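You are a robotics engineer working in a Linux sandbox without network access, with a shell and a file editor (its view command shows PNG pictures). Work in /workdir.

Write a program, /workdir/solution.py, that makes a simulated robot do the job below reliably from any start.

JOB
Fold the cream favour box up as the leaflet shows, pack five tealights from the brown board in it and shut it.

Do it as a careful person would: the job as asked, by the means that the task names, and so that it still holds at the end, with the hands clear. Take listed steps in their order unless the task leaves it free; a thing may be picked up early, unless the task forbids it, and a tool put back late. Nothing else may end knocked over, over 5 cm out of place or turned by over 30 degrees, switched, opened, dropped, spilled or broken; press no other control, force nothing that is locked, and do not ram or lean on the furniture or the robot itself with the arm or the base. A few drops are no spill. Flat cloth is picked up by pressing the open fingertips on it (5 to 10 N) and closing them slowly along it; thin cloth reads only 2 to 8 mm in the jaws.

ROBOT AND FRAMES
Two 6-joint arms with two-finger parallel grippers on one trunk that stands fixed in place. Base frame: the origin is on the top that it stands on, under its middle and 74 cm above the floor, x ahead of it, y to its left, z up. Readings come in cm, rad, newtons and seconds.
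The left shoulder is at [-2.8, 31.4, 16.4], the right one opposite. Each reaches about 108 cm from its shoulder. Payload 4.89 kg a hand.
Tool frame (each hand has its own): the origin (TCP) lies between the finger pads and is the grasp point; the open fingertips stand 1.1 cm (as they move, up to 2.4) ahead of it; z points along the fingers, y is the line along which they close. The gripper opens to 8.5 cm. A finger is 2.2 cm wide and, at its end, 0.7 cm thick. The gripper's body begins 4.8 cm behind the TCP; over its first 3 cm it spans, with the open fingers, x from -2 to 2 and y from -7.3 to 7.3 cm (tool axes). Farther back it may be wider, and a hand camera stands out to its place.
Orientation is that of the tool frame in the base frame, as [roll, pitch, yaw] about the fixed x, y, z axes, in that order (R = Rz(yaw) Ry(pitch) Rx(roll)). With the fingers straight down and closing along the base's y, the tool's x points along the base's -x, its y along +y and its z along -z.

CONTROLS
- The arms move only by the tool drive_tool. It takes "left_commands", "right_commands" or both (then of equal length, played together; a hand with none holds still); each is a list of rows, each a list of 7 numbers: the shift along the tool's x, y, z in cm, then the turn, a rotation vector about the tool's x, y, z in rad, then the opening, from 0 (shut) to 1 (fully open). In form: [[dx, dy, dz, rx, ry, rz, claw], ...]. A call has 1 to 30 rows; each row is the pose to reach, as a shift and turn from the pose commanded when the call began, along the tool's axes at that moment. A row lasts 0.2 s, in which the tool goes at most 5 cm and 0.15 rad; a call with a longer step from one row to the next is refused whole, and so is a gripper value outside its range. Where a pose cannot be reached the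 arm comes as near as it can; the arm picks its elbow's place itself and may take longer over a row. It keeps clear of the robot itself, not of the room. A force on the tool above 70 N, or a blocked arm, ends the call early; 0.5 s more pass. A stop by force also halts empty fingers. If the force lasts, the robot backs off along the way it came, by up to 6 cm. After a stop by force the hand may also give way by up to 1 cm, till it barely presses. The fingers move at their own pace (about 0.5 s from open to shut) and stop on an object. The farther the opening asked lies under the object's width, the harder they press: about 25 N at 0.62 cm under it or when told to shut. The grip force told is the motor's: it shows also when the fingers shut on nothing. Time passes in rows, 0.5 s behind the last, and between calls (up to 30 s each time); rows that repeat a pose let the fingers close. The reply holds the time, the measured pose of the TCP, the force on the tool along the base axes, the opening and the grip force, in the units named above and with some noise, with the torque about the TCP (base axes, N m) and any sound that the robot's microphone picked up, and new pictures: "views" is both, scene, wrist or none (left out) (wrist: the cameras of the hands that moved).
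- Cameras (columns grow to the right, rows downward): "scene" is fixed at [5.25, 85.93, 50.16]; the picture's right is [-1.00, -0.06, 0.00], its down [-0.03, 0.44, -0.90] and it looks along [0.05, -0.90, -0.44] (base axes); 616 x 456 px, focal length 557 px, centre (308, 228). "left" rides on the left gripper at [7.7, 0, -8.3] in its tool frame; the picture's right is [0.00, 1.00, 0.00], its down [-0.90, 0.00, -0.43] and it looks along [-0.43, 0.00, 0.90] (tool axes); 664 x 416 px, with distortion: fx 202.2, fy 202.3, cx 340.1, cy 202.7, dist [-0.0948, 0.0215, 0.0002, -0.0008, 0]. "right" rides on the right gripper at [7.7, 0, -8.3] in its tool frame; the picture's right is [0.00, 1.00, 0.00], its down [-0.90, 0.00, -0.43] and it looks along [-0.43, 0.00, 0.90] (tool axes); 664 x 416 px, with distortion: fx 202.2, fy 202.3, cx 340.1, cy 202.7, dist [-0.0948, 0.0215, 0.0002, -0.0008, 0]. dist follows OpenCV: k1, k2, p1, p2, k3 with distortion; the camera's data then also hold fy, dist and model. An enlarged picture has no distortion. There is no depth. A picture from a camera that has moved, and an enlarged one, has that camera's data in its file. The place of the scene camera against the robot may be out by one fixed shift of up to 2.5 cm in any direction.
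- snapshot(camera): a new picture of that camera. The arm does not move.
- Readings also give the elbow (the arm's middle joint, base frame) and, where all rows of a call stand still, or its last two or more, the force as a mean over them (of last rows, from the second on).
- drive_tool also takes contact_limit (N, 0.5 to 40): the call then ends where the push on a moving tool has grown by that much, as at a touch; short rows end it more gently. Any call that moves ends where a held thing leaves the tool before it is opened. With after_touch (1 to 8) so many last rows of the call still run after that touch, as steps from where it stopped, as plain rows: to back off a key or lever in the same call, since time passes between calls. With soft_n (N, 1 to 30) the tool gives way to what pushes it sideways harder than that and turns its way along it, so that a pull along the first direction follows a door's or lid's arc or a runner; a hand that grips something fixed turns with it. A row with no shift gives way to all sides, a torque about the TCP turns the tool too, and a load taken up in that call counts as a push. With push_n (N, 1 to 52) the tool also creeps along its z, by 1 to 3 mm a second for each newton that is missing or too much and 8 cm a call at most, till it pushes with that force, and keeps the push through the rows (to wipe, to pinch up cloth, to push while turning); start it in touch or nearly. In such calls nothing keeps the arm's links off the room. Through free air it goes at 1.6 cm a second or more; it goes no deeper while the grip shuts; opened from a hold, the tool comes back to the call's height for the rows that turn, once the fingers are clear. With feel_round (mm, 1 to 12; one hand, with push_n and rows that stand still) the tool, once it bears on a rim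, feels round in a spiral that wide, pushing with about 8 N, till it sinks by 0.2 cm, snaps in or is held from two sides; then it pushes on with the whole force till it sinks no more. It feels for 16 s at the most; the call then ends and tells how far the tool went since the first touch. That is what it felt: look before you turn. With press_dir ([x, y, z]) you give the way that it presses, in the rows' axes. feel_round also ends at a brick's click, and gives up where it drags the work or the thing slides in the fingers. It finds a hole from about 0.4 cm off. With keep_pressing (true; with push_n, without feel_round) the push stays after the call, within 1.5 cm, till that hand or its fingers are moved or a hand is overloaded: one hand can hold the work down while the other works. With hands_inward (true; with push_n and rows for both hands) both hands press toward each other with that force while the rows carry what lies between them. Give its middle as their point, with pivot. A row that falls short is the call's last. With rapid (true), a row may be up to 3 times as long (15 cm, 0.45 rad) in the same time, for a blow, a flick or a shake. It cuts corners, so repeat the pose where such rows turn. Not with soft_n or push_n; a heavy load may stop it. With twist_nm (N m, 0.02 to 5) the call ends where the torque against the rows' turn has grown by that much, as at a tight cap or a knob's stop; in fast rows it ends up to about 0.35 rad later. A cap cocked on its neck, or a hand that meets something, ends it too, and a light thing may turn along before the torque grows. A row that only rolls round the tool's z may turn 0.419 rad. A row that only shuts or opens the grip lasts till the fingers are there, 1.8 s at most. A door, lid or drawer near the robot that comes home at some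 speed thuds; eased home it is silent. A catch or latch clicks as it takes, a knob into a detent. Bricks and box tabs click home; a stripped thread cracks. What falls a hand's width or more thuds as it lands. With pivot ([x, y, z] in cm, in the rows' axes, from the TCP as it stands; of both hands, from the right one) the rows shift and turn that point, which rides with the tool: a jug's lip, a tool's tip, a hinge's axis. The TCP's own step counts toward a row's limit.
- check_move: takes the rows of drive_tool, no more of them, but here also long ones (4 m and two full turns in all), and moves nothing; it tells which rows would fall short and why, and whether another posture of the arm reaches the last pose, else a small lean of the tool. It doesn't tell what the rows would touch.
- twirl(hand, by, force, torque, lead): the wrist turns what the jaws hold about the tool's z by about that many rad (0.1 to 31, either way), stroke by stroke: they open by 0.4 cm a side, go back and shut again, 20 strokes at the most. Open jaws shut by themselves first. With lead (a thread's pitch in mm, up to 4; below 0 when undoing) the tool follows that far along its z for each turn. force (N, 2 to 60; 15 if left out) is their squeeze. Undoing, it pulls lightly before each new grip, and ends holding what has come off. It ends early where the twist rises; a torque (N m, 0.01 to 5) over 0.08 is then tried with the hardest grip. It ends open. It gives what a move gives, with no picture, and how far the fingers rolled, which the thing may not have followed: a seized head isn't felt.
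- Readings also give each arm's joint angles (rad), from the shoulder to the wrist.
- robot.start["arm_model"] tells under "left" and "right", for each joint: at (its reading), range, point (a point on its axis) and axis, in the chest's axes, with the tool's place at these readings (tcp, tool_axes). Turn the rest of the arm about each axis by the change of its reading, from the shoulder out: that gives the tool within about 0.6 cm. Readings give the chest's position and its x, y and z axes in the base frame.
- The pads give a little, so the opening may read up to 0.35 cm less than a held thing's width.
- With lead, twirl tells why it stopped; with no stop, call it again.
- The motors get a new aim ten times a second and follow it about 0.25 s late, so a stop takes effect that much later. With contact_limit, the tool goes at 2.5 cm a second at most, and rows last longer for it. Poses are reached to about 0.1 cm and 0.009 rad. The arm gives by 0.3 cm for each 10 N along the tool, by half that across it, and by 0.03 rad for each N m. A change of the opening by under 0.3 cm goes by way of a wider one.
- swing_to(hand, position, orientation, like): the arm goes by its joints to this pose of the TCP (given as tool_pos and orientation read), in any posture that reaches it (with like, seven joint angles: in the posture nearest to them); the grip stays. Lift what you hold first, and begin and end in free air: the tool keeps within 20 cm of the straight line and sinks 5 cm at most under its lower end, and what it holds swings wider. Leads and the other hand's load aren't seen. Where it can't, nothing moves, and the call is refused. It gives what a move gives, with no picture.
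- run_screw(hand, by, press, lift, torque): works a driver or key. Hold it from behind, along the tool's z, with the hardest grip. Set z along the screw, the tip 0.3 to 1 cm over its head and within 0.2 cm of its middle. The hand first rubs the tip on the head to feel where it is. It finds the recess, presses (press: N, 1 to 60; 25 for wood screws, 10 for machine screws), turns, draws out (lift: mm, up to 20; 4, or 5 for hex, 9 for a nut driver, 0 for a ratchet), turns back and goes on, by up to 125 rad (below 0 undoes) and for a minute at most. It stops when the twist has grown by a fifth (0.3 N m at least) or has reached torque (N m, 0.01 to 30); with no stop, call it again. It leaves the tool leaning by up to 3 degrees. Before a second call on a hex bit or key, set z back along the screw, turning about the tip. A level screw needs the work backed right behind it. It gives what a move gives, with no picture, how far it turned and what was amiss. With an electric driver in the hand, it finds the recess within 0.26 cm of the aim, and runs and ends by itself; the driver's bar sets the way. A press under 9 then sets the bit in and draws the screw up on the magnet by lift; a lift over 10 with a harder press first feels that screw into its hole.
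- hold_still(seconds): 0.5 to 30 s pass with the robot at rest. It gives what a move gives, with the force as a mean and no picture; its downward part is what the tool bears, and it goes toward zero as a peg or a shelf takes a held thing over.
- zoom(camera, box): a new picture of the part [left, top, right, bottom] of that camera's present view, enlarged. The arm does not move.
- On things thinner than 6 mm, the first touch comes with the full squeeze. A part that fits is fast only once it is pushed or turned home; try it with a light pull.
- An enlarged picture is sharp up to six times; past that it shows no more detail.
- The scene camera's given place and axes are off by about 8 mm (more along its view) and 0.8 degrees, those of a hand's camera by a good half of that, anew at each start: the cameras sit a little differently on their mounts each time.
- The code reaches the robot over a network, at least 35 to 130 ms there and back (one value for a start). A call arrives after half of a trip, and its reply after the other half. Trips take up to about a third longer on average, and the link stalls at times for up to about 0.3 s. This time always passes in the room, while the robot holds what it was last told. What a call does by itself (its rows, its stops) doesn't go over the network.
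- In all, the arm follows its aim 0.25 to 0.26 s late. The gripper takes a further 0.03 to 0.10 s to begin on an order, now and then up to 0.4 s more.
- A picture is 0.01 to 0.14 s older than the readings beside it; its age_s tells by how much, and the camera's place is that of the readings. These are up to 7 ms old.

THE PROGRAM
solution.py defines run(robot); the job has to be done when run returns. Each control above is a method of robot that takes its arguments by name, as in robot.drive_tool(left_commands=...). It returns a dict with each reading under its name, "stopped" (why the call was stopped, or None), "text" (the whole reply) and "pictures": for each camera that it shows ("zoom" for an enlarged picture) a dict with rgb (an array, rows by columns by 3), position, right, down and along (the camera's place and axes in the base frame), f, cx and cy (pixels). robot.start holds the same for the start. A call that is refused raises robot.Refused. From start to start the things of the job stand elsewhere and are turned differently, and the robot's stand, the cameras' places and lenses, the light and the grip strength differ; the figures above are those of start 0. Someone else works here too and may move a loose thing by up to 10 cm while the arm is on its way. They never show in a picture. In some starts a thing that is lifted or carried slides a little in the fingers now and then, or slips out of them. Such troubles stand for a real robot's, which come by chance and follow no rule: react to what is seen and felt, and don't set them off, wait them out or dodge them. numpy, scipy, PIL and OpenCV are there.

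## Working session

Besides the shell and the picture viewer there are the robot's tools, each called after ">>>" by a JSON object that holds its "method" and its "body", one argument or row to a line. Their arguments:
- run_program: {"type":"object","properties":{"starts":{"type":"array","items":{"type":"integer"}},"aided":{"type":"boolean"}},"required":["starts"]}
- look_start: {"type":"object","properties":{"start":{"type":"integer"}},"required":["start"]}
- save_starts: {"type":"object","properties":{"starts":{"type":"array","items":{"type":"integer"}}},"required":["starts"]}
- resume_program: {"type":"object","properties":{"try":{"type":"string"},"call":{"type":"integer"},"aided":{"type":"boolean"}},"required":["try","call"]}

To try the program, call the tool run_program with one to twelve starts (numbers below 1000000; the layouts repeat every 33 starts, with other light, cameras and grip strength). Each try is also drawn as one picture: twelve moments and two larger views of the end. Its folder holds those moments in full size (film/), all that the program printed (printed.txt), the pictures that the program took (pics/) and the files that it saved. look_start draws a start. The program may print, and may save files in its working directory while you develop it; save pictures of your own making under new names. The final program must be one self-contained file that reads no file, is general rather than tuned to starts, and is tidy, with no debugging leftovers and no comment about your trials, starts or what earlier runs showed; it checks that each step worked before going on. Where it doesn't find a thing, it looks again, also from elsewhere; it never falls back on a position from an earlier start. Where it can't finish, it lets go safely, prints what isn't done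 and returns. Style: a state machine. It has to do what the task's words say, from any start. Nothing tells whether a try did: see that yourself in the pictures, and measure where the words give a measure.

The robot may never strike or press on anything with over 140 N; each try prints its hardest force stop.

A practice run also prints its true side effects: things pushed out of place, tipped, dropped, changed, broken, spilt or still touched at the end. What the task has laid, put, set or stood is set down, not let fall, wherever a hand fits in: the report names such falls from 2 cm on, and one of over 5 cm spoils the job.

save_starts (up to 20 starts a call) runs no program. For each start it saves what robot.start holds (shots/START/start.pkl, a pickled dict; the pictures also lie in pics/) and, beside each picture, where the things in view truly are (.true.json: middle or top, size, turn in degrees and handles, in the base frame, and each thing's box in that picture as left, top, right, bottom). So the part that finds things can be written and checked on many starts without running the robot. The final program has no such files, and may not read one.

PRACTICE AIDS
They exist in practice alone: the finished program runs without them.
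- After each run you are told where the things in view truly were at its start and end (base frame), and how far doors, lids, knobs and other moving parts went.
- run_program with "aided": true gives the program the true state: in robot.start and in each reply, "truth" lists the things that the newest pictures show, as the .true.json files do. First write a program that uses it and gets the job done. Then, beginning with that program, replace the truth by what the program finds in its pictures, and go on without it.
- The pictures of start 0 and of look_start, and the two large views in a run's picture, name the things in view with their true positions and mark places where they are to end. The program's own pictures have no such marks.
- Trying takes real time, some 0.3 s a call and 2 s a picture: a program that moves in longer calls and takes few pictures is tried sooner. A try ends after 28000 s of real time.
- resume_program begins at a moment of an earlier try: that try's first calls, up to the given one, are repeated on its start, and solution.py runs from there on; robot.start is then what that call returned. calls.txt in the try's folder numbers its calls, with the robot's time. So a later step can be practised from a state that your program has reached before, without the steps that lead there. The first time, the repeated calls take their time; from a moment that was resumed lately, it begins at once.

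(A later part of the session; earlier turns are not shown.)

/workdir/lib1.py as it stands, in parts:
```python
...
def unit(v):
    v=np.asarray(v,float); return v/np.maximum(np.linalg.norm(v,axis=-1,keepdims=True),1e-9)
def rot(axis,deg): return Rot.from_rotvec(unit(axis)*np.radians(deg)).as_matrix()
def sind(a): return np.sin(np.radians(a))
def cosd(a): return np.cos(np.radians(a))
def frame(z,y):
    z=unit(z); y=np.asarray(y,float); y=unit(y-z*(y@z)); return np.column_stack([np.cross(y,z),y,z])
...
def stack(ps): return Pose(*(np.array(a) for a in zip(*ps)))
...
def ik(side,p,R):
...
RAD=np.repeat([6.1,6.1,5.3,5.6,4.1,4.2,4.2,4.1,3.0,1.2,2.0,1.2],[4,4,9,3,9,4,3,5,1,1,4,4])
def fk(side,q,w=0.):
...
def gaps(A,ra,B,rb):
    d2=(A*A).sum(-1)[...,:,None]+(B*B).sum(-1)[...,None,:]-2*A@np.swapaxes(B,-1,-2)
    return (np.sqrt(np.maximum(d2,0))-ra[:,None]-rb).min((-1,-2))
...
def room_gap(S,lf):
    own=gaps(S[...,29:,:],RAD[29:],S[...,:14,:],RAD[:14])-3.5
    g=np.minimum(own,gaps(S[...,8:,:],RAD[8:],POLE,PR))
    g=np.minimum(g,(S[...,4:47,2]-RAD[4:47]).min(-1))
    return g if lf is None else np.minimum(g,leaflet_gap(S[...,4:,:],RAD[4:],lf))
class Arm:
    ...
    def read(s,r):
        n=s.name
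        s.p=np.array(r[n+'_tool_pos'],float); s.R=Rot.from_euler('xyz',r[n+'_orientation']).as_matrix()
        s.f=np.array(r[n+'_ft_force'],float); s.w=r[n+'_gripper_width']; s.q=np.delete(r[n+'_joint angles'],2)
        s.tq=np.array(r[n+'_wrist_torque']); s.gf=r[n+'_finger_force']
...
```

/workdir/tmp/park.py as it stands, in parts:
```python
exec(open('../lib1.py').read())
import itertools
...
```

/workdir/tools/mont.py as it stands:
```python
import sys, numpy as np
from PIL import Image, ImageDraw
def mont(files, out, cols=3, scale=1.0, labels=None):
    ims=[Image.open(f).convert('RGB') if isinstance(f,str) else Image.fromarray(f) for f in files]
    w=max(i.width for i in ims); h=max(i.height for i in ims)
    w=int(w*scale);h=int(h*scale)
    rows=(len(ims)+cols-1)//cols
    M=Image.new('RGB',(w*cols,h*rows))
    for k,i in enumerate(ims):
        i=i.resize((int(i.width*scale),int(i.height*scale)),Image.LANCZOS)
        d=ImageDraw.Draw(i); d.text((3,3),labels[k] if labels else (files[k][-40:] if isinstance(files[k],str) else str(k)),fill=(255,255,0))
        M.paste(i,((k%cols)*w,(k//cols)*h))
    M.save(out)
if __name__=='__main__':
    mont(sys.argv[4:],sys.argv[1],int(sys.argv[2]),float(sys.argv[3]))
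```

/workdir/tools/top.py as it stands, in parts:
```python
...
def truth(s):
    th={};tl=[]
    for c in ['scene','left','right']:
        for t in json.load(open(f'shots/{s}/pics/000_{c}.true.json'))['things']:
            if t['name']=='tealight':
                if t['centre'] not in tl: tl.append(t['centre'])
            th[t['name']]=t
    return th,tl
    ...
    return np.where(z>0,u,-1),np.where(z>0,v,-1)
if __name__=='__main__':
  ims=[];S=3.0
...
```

```bash
cd /workdir; cat $(ls -d runs/* | tail -1)/log.txt
```

```text
  gaps [3.4, 3.4]
[4] dragged t=11.7 l d=[-0.04  0.02  0.03] f=[ 0.2 -0.1  0.6] w=8.51 gf=0.1 {} ([13.4, 22.5, 0.2], 3.0, 0)
{'name': 'brown board', 'centre': [17.7, -23.4, 0.5], 'size': [17.0, 24.0, 0.9], 'yaw': -106.0, 'tilt': 0, 'foot_top_z': [0.0, 0.9]} [[8.7, -25.5, 1.9], [11.3, -16.9, 1.9], [24.1, -30.0, 1.9], [26.6, -21.4, 1.9], [17.7, -23.4, 1.9]]
  gaps [2.8, 2.8]
[10] dragged t=31.4 r d=[-0.02  0.   -0.09] f=[ 0.4 -0.7 -1.1] w=8.52 gf=0.1 {} ([18.8, 17.6, 0.2], 2.0, 0)
gap 2.5783320996790993
[13] squeeze t=44.6 r d=[0.19 0.19 0.92] f=[ 1.2  1.3 20.8] w=7.59 gf=14.7 {'Rside': 1.5} ([18.9, 17.7, 0.2], 2.0, 0)
[14] lean 6 th 13 w 7.70 t=45.9 r d=[0.21 0.17 0.87] f=[ 1.8  4.  19.1] w=7.58 gf=12.9 {'Rside': 10.4} ([18.9, 17.7, 0.2], 2.0, 0)
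[15] lean 12 th 22 w 7.60 t=47.1 r d=[0.18 0.17 0.75] f=[ 5.3  0.5 17.2] w=7.59 gf=14.5 {'Rside': 18.7} ([18.9, 17.7, 0.2], 2.0, 0)
[16] lean 18 th 32 w 7.44 t=48.5 r d=[0.14 0.16 0.7 ] f=[ 5.3 -0.6 15.2] w=7.59 gf=13.2 {'Rside': 28.3} ([18.9, 17.7, 0.2], 2.0, 0)
[17] rest t=50.3 r d=[0.07 0.01 0.68] f=[-2.6 -1.1 16.1] w=8.69 gf=3.6 {'Rside': 8.0} ([19.0, 17.7, 0.2], 2.0, 0)
[18] squeeze t=52.0 r d=[0.31 0.13 0.88] f=[ 6.7 -0.5 18.7] w=7.6 gf=16.1 {'Rside': 8.6} ([19.0, 17.7, 0.2], 2.0, 0)
[19] lean 6 th 19 w 7.59 t=53.2 r d=[0.23 0.13 0.75] f=[ 5.3 -2.8 14.7] w=7.54 gf=12.7 {'Rside': 17.1} ([18.9, 17.7, 0.2], 2.0, 0)
[20] lean 12 th 29 w 7.45 t=54.5 r d=[0.1  0.1  0.63] f=[ 3.6  1.5 12. ] w=7.51 gf=10.8 {'Rside': 25.0} ([18.7, 17.7, 0.2], 2.0, 0)
[21] lean 18 th 39 w 7.26 t=55.7 r d=[0.03 0.01 0.15] f=[0.8 0.4 4.7] w=7.1 gf=4.0 {'Rside': 22.5} ([18.0, 17.7, 0.2], 2.0, 0)
  lost at row 3 of 3
[23] lean 24 th 48 w 7.02 t=58.4 r d=[-0.08 -0.05  0.08] f=[-0.4  1.7  2.3] w=6.63 gf=0.9 {'Rside': 9.3} ([17.9, 17.7, 0.2], 2.0, 0)
[24] rest t=60.2 r d=[-0.02  0.06  0.67] f=[-2.1 -1.8 17.4] w=8.7 gf=3.0 {'Rside': 9.3} ([18.1, 17.8, 0.2], 1.0, 0)
  lost at row 10 of 10
[26] lean 24 th 61 w 6.43 t=63.7 r d=[-0.1  -0.1   0.05] f=[ 0.3 -0.3  3. ] w=6.39 gf=0.0 {'Rside': 9.7} ([16.9, 17.7, 0.2], 1.0, 0)
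[27] close 4.88 t=65.0 r d=[0.05 0.01 0.07] f=[ 0.8 -1.2  3. ] w=4.97 gf=0.0 {'Rside': 9.7} ([16.8, 17.7, 0.2], 1.0, 0)
[28] close 3.69 t=66.2 r d=[0.06 0.02 0.03] f=[ 1.  -0.2  3.1] w=3.85 gf=0.1 {'Rside': 9.7} ([16.8, 17.7, 0.2], 1.0, 0)
[29] close 2.49 t=67.5 r d=[ 0.06 -0.02  0.02] f=[ 1.4 -1.1  3. ] w=2.63 gf=0.1 {'Rside': 9.7} ([16.8, 17.7, 0.2], 1.0, 0)
[30] close 1.30 t=68.7 r d=[ 0.07 -0.05  0.11] f=[ 1.4 -0.9  4.6] w=1.41 gf=0.1 {'Rside': 8.1} ([16.6, 17.7, 0.2], 1.0, 0)
[32] done t=80.2 r d=[ 0.15 -0.1  -0.01] f=[ 0.4  0.4 -0.3] w=7.52 gf=0.0 {'Rside': 7.9} ([16.5, 17.7, 0.2], 1.0, 0)
```

```bash
cd /workdir; ls runs/024_start11/pics | grep png | tr '\n' ' '; cat > tools/crop.py <<'E'
import sys,glob,numpy as np
from PIL import Image
sys.path.insert(0,'tools')
from mont import mont
run,cols,scale=sys.argv[1],int(sys.argv[2]),float(sys.argv[3]); box=eval(sys.argv[4])
d=sorted(glob.glob(f'runs/{run}*'))[-1]; ims=[];lab=[]
for n in sys.argv[5:]:
    for f in sorted(glob.glob(f'{d}/pics/{n}*.png')):
        im=Image.open(f).convert('RGB'); ims.append(np.array(im.crop(box) if box else im)); lab.append(f.split('/')[-1])
mont(ims,'tmp/m1.png',cols,scale,lab)
E
python3 tools/crop.py 024 3 2 "(200,130,480,300)" 003 006 008 010 011 012
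```

```text
000_left.png 000_right.png 000_scene.png 005_left.png 014_right.png 019_right.png 021_right.png 022_right.png 023_right.png 024_right.png 026_right.png 027_right.png 028_right.png 029_right.png 031_right.png 032_right.png 033_right.png 034_right.png 036_right.png 037_right.png 038_right.png 039_right.png 040_right.png 044_right.png Traceback (most recent call last):
  File "/workdir/tools/crop.py", line 10, in <module>
    mont(ims,'tmp/m1.png',cols,scale,lab)
    ~~~~^^^^^^^^^^^^^^^^^^^^^^^^^^^^^^^^^
  File "/workdir/tools/mont.py", line 5, in mont
    w=max(i.width for i in ims); h=max(i.height for i in ims)
ValueError: max() iterable argument is empty
```

View /workdir/tmp/m1.png

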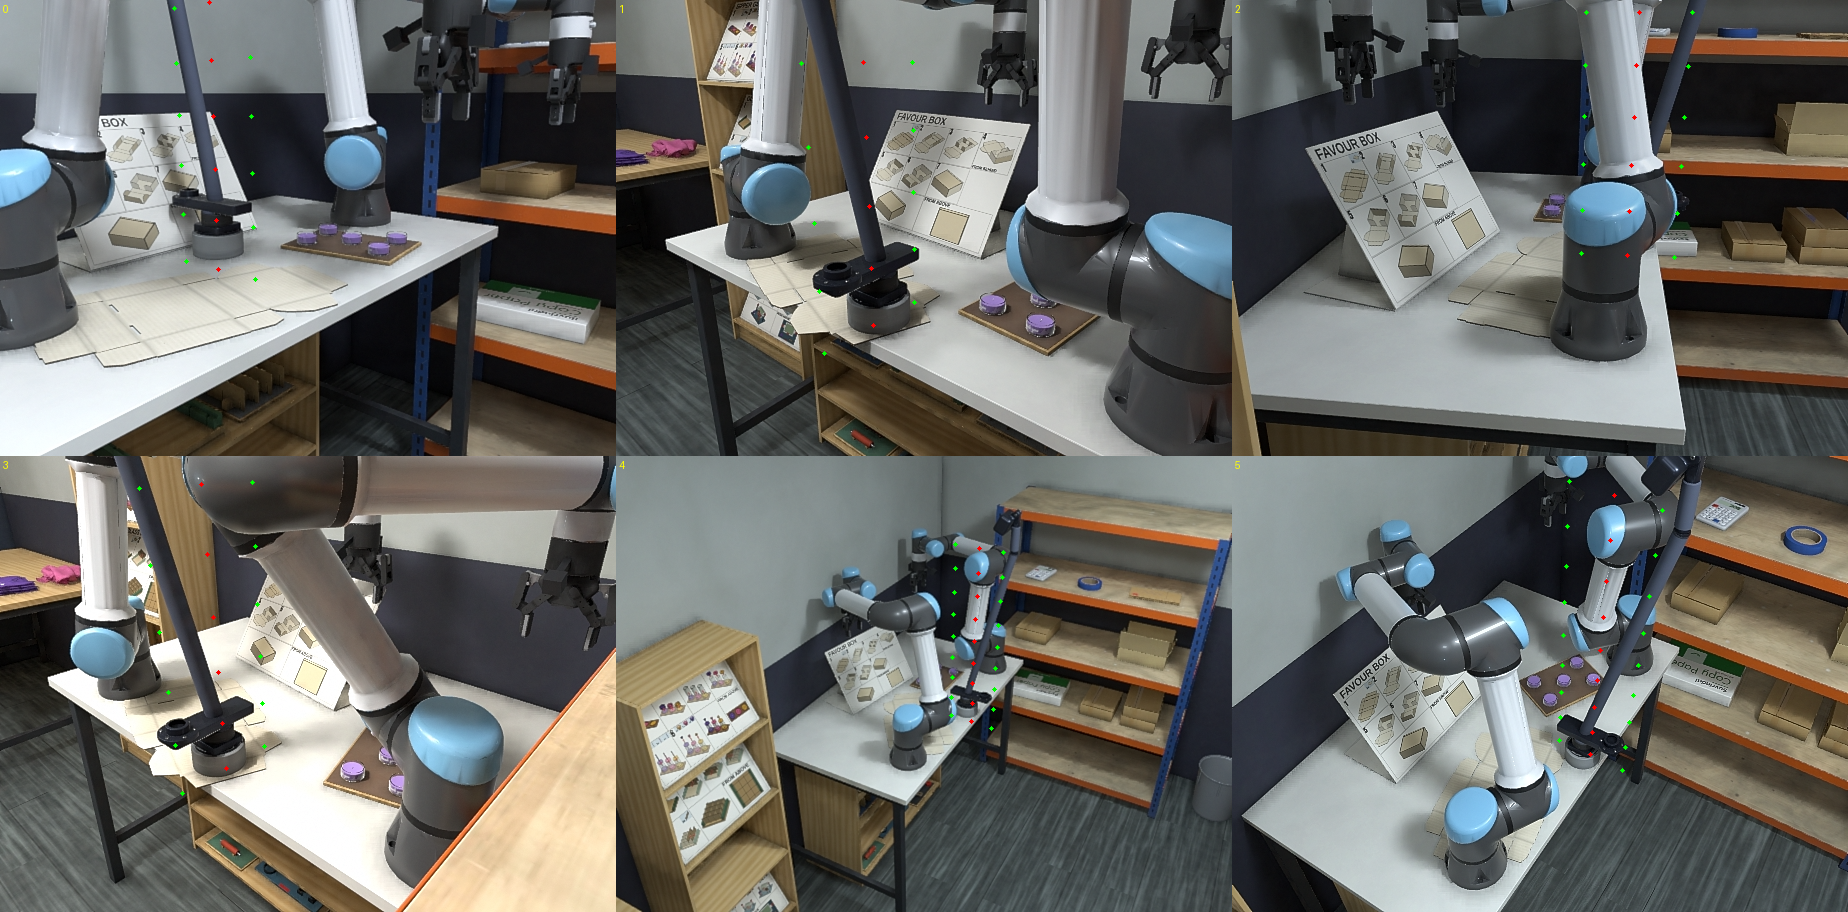

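```bash
cd /workdir; python3 tools/crop.py 024 3 1.8 "(200,120,480,290)" 021 024 026 029 031 033
```

```text
(no output)
```

View /workdir/tmp/m1.png

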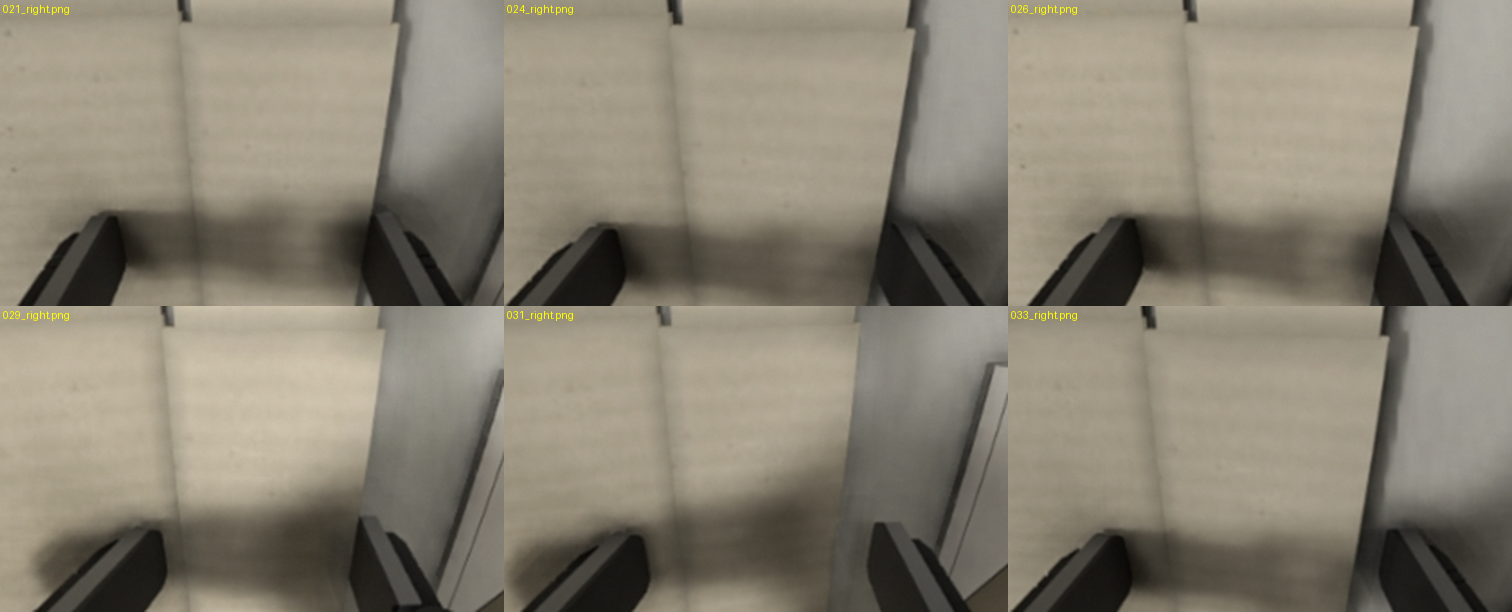

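```bash
cd /workdir; cat > tools/layouts.py <<'E'
import sys,numpy as np,itertools,pickle
sys.path.insert(0,'/workdir/tools')
import os; os.chdir('/workdir')
from top import truth
T=np.array([[0,0],[4.5,8],[-4.5,8],[4.5,-8],[-4.5,-8]])
def R2(a): a=np.radians(a); return np.array([[np.cos(a),-np.sin(a)],[np.sin(a),np.cos(a)]])
EDGE={14:31,29:29,16:30,19:28,21:25.5,20:33}
L={}
for s in range(33):
    th,tl=truth(s); b=th['cream favour box']; tl=np.array(tl)[:,:2]
    if 'brown board' in th: bd=(np.array(th['brown board']['centre'][:2]),th['brown board']['yaw'])
    else:
        best=[]
        for a in range(-90,90):
            M=T@R2(a).T
            for t in M:
                c=tl[0]-t; e=np.linalg.norm(tl[:,None]-(c+M),axis=-1).min(1).max()+(0.02*abs(abs(c[1])-21)+0.02*abs(c[0]-15)); best.append((e,tuple(c),a))
        e,c,a=min(best); bd=(np.array(c),a)
    lf=th.get('box leaflet'); lf=(np.array(lf['centre'][:2]),lf['yaw']) if lf else (np.array([-18,-12.]),90)
    L[s]=dict(box=(np.array(b['centre'][:2]),b['yaw']),board=bd,lf=lf,edge=EDGE.get(s,65),tl=bd[0]+T@R2(bd[1]).T)
pickle.dump(L,open('tmp/layouts.pkl','wb'))
E
python3 tools/layouts.py; cat > tmp/study.py <<'E'
exec(open('../lib1.py').read())
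import sys
LAY=pickle.load(open('layouts.pkl','rb'))
def rz(a):
    c,s=cosd(a),sind(a); o=0*c; return np.stack([np.stack([c,-s,o],-1),np.stack([s,c,o],-1),np.stack([o,o,o+1],-1)],-2)
def vframe(z,y):
    z=unit(z); y=unit(y-z*(y*z).sum(-1,keepdims=True)); return np.stack([np.cross(y,z),y,z],-1)
def grid(x0,x1,y0,y1): 
    xs=np.linspace(x0,x1,int((x1-x0)/3)+2); ys=np.linspace(y0,y1,int((y1-y0)/3)+2)
    return [(x,y) for x in xs for y in ys if x in (x0,x1) or y in (y0,y1)]
def both(x0,x1,y0,y1): return grid(x0,x1,y0,y1)+grid(-x1,-x0,y0,y1)
LID=grid(-8.7,8.7,6.7,24.3)+grid(-7,7,24.3,28.7)+both(8.2,12.2,16,23.5); FRONT=grid(-8.7,8.7,-18.2,-6.7); BODY=grid(-9.6,9.6,-7,7)
def one(s,x0,x1,y0,y1): return grid(*sorted((s*x0,s*x1)),y0,y1)
OPS={}
for s in (1,-1):
    OPS[f'side{s:+}']=dict(pts=[(s*14.6,0,0),(s*11.8,0,3.2),(s*6.3,0,3.2)],along=(0,1,0),t=(-5.5,5.5),d=(s,0,0),hold=(-6,6,-4.5,4.5),line=5,flat=LID+FRONT+(one(-s,8.7,13.9,-12.2,12.2)),up=one(s,6,13.9,-12.2,12.2))
for s in (1,-1):
  for e in (-1,1):
    OPS[f'ear{s:+}{e:+}']=dict(pts=[(s*11,e*10.5,3),(s*5,e*9,3),(s*5.5,e*3.4,3)],along=(0,0,0),t=(0,1),d=(s,0,0),hold=(-6,6,-3,21) if e<0 else (-6,6,-15,3),flat=LID+FRONT,up=grid(-9.6,9.6,-12.2,12.2),free=1)
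OPS['front']=dict(pts=[(0,-18.8,0),(0,-14,8),(0,-5.5,9),(0,-3,4)],along=(1,0,0),t=(-6,6),d=(0,-1,0),hold=(-4,4,1,4),flat=LID,up=BODY+FRONT,line=6)
for s in (1,-1):
    OPS[f'wing{s:+}']=dict(pts=[(s*12.9,20,0),(s*10,20,2.5),(s*5,20,1)],along=(0,1,0),t=(-1,2),d=(s,0,0),hold=(-6,6,14,22),line=5,flat=LID,up=BODY+one(s,8.2,12.2,14,23.5))
OPS['flap']=dict(pts=[(0,29.4,0),(0,26,2.5),(0,21,1)],along=(1,0,0),t=(-5,5),d=(0,1,0),hold=(-3,3,8,18),line=5,flat=LID,up=BODY+grid(-8.7,8.7,14,28.7))
OPS['lid']=dict(pts=[(0,25,0),(0,17,13),(0,-1,6)],along=(1,0,0),t=(-6,6),d=(0,1,0),hold=(-4,4,-6.5,-6),line=6,flat=LID[:1],up=BODY+grid(-8.7,8.7,7,24.3),hz=5.3)
def rectd(P,c,yaw,hx,hy):
    L=abs((P-c)@rot(Z,yaw)[:2,:2])-[hx,hy]; return (np.linalg.norm(np.maximum(L,0),axis=-1)+np.minimum(L.max(-1),0)).min(-1)
def score(op,lay,side,V,board=True):
    bx,by,yaw,t,lu,lv,k,hx,hy,psi,beta=V.T; B=rz(yaw); c=np.stack([bx,by,0*bx],-1); W=lambda p:(B@np.asarray(p,float)[...,None])[...,0]
    fl=c[:,None,:2]+np.array(op['flat'])@np.swapaxes(B[:,:2,:2],1,2); up=c[:,None,:2]+np.array(op['up'])@np.swapaxes(B[:,:2,:2],1,2); al=np.concatenate([fl,up],1)
    g=np.minimum(rectd(al,*lay['lf'],21,9.65)+.5,np.linalg.norm(up,axis=-1).min(-1)-4.5)
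    if board: g=np.minimum(g,rectd(al,*lay['board'],8.5,12)+.5)
    for y in (42,-42): g=np.minimum(g,np.minimum(np.linalg.norm(up-[6,y],axis=-1).min(-1)-6.5,np.linalg.norm(fl-[6,y],axis=-1).min(-1)-2))
    g=np.minimum(g,np.minimum(lay['edge']-bx-7,bx-4))
    d=np.array(op['d'],float); e=np.cross(Z,d)
    R=B@vframe(-(Z+np.tan(np.radians(lu))[:,None]*d+np.tan(np.radians(lv))[:,None]*e),rz(90*np.floor(k))@d)
    Hl=rz(psi)@Rot.from_euler('y',beta[:,None],degrees=True).as_matrix()@frame(-Z,Y); H=B@Hl
    hp=np.stack([hx,hy,0*hx+op.get('hz',.3)],-1)
    q,ok=ik(-side,c+W(hp)-H[...,2]*2,H); SH=fk(-side,q,5+0*bx)[2]; g=np.minimum(g,np.where(ok,room_gap(SH,lay['lf']),-20))
    TL=np.c_[lay['tl'],np.full(5,1.5)]
    for p in op['pts']:
        p=np.array(p)+t[:,None]*op['along']
        q,ok=ik(side,c+W(p)-R[...,2]*2.4,R); S=fk(side,q,0*bx)[2]
        g=np.minimum.reduce([g,np.where(ok,room_gap(S,lay['lf']),-20),gaps(S,RAD,SH,RAD)])
        if board: g=np.minimum(g,gaps(S,RAD,TL,np.full(5,2.5))+1)
    if 'line' in op: g=np.minimum(g,3+op['line']-abs((hp-p)@e))
    return g
def solve(op,lay,board=True):
    c,yaw=lay['box']; best=(-99,); rng=np.random.default_rng(0); h=op['hold']
    lo=np.array([4,-32,yaw-50,op['t'][0],-25 if op.get('free') else -10,-25,0,h[0],h[2],-180,-35]); hi=np.array([32,32,yaw+50,op['t'][1],30,25,3.999,h[1],h[3],180,35])
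    if board: lo[1],hi[1]=(-5,32) if c[1]>0 else (-32,5)
    for side in (1,-1):
        V=rng.uniform(lo,hi,(1200,11)); E=np.zeros((0,11)); es=np.zeros(0)
        for it in range(12):
            V=np.r_[E,V]; sc=np.r_[es,score(op,lay,side,V[len(E):],board)]; i=np.argsort(-sc)[:40]; E,es=V[i],sc[i]
            if es[0]>3: break
            n=400; V=np.clip(E[rng.integers(0,40,n)]+rng.normal(size=(n,11))*(hi-lo)*.13*.85**it*(rng.random((n,11))<.5),lo,hi)
        if es[0]>best[0]: best=(es[0],side,E[0])
        if es[0]>3: break
    return best
if __name__=='__main__':
  print(list(OPS))
  for s in map(int,sys.argv[2:]):
    print(s,' '.join(f'{min(solve(op,LAY[s],sys.argv[1]=="1")[0],3):5.1f}' for op in OPS.values()),flush=True)
E
cd tmp; export OMP_NUM_THREADS=1; time (python3 study.py 1 $(seq 0 16) > s1.txt & python3 study.py 1 $(seq 17 32) > s2.txt; wait); cat s1.txt s2.txt
```

```text
Still running in the background as job /tmp/bash_jobs.1000/02d1ed2cee67 (pid 2575).
```

```bash
cd /workdir/tmp; cat s1.txt s2.txt
```

```text
['side+1', 'side-1', 'ear+1-1', 'ear+1+1', 'ear-1-1', 'ear-1+1', 'front', 'wing+1', 'wing-1', 'flap', 'lid']
0   3.0   3.0   3.0   3.0   3.0   3.0   3.0   3.0   3.0   3.0   3.0
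1   3.0   3.0   3.0   3.0   3.0   3.0   3.0   3.0   3.0   3.0   3.0
2   2.7   3.0   3.0   3.0   3.0   3.0   3.0   3.0   2.9   3.0   3.0
3   3.0   3.0   3.0   3.0   3.0   3.0   3.0   3.0   3.0   3.0   2.9
4   2.7   3.0   3.0   3.0   3.0   3.0   3.0   3.0   3.0   3.0   3.0
5   3.0   2.8   3.0   3.0   3.0   3.0   3.0   3.0   2.9   3.0   3.0
6   2.6   2.7   2.7   3.0   2.8   2.9   2.5   2.8   3.0   3.0   3.0
7   2.8   2.5   3.0   3.0   3.0   3.0   2.9   3.0   3.0   3.0   2.9
8   3.0   3.0   2.3   3.0   3.0   2.1   2.6   3.0   3.0   3.0   3.0
9   2.9   2.9   3.0   2.7   3.0   2.0   2.9   3.0   2.8   3.0   3.0
10   2.7   3.0   3.0   3.0   3.0   3.0   3.0   3.0   2.8   3.0   3.0
['side+1', 'side-1', 'ear+1-1', 'ear+1+1', 'ear-1-1', 'ear-1+1', 'front', 'wing+1', 'wing-1', 'flap', 'lid']
17   2.9   3.0   3.0   3.0   3.0   3.0   3.0   2.8   2.9   3.0   3.0
18   2.6   3.0   3.0   3.0   3.0   3.0   3.0   3.0   3.0   3.0   3.0
19   3.0   2.9   3.0   3.0   3.0   3.0   3.0   3.0   3.0   3.0   3.0
20   3.0   3.0   3.0   3.0   3.0   3.0   3.0   3.0   3.0   3.0   3.0
21   3.0   2.9   3.0   3.0   3.0   3.0   2.6   3.0   3.0   3.0   2.9
22   2.2   2.5   2.0   2.2   2.3   1.9   1.2   2.6   2.8   2.8   2.9
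23   3.0   3.0   3.0   3.0   3.0   3.0   3.0   3.0   3.0   3.0   3.0
24   2.7   3.0   3.0   3.0   3.0   3.0   3.0   3.0   3.0   3.0   3.0
25   3.0   3.0   3.0   3.0   3.0   3.0   3.0   3.0   3.0   3.0   3.0
26   2.6   2.5   2.5   2.8   2.8   2.8   2.9   3.0   3.0   3.0   2.8
27   2.9   3.0   3.0   3.0   3.0   3.0   3.0   3.0   3.0   3.0   3.0
```

```bash
kill -- -$(cat /tmp/bash_jobs.1000/02d1ed2cee67/pid); cd /workdir/tmp; tail -n 2 s1.txt s2.txt; cat > st2.py <<'E'
exec(open('study.py').read().split("if __name__")[0])
def gaps(A,ra,B,rb):
    A=A.astype('f');B=B.astype('f')
    d=A@np.swapaxes(-2*B,-1,-2); d+=(A*A).sum(-1)[...,:,None]; d+=(B*B).sum(-1)[...,None,:]
    np.sqrt(np.abs(d,out=d),out=d); d-=(ra[:,None]+rb).astype('f')
    return d.reshape(*d.shape[:-2],-1).min(-1)
for s in map(int,sys.argv[2:]):
  for n in sys.argv[1].split(','):
    t=time.time(); r=solve(OPS[n],LAY[s]); print(s,n,LAY[s]['box'],round(r[0],1),r[1],np.round(r[2]).astype(int),round(time.time()-t,1),flush=True)
E
export OMP_NUM_THREADS=1; python3 st2.py front 22 28 30 6 8 7 15 31 0 21 > s1.txt & python3 st2.py front,lid 5 17 29 27 14 > s2.txt; wait; cat s1.txt s2.txt
```

```text
==> s1.txt <==
9   2.9   2.9   3.0   2.7   3.0   2.0   2.9   3.0   2.8   3.0   3.0
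10   2.7   3.0   3.0   3.0   3.0   3.0   3.0   3.0   2.8   3.0   3.0

==> s2.txt <==
26   2.6   2.5   2.5   2.8   2.8   2.8   2.9   3.0   3.0   3.0   2.8
27   2.9   3.0   3.0   3.0   3.0   3.0   3.0   3.0   3.0   3.0   3.0
22 front (array([ 5.4, 20.5]), -155.0) 1.2 1 [  13   19 -205   -5   -9  -16    2    2    1 -113  -22] 4.3
28 front (array([ 3.8, 21.4]), 143.0) 2.8 1 [  7  14 144  -4   4 -13   1   2   3 180  -6] 4.2
30 front (array([ 9.4, 27. ]), -7.0) 2.2 1 [  16   11   -1    4    3   -8    4    2    2 -128  -29] 3.9
6 front (array([ 8.2, 20.1]), -144.0) 2.5 -1 [  20   24 -194   -5   22  -10    2   -3    4  -78  -24] 3.6
8 front (array([ 9.5, 24.8]), -178.0) 2.6 1 [   7   13 -228   -4   16  -14    1    2    1 -124   -6] 3.9
7 front (array([11.5, 26.2]), -160.0) 2.9 -1 [   7   19 -112    1    1   10    4    2    3  -75  -23] 3.8
15 front (array([ 9., 24.]), 156.0) 2.9 1 [  11   16  123    0   -5  -14    3    0    4 -123  -23] 3.8
31 front (array([11.7, 22.5]), 171.0) 3.0 1 [  12   20  131   -5   12   -4    2    1    4 -104  -23] 1.8
0 front (array([14. , 17.5]), -170.0) 3.0 1 [  21   19 -204   -3    7   -2    3   -2    4 -143  -23] 1.6
21 front (array([  6.4, -24. ]), -33.0) 2.6 -1 [ 16 -16  17   3  16  14   1  -1   1 -43 -18] 3.9
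5 front (array([18.2, 28. ]), 15.0) 3.0 1 [  26   30  -16   -1    8   -1    0    4    1 -132  -23] 3.7
5 lid (array([18.2, 28. ]), 15.0) 3.1 1 [ 20  17 -29   2   8   2   2  -4  -6  32 -35] 0.6
17 front (array([20.5, 19.9]), 19.0) 2.9 1 [  21   24  -10    1    9   -3    1    4    1 -126  -22] 3.7
17 lid (array([20.5, 19.9]), 19.0) 3.1 1 [ 20  17 -17   2   7   2   2  -4  -6  21 -29] 0.9
29 front (array([ 16.7, -26.5]), 169.0) 3.0 1 [  19  -10  139   -2    2  -14    3    3    2 -128  -13] 1.4
29 lid (array([ 16.7, -26.5]), 169.0) 3.0 1 [ 18 -15 216   0  11   4   4  -4  -6  66 -25] 0.8
27 front (array([ 8.3, 22.3]), 160.0) 3.0 1 [   9   15  137   -5    5   -7    1    0    2 -124  -22] 1.7
27 lid (array([ 8.3, 22.3]), 160.0) 3.0 1 [  10   21  205   -3    9    5    1    3   -6 -180  -35] 1.3
14 front (array([ 17.9, -19. ]), -3.0) 3.0 1 [ 20 -18  42   2  12   3   4  -1   3 -97 -12] 1.0
14 lid (array([ 17.9, -19. ]), -3.0) 3.0 -1 [ 21 -14 -43   2  11  -5   2  -4  -6  10 -16] 2.6
```

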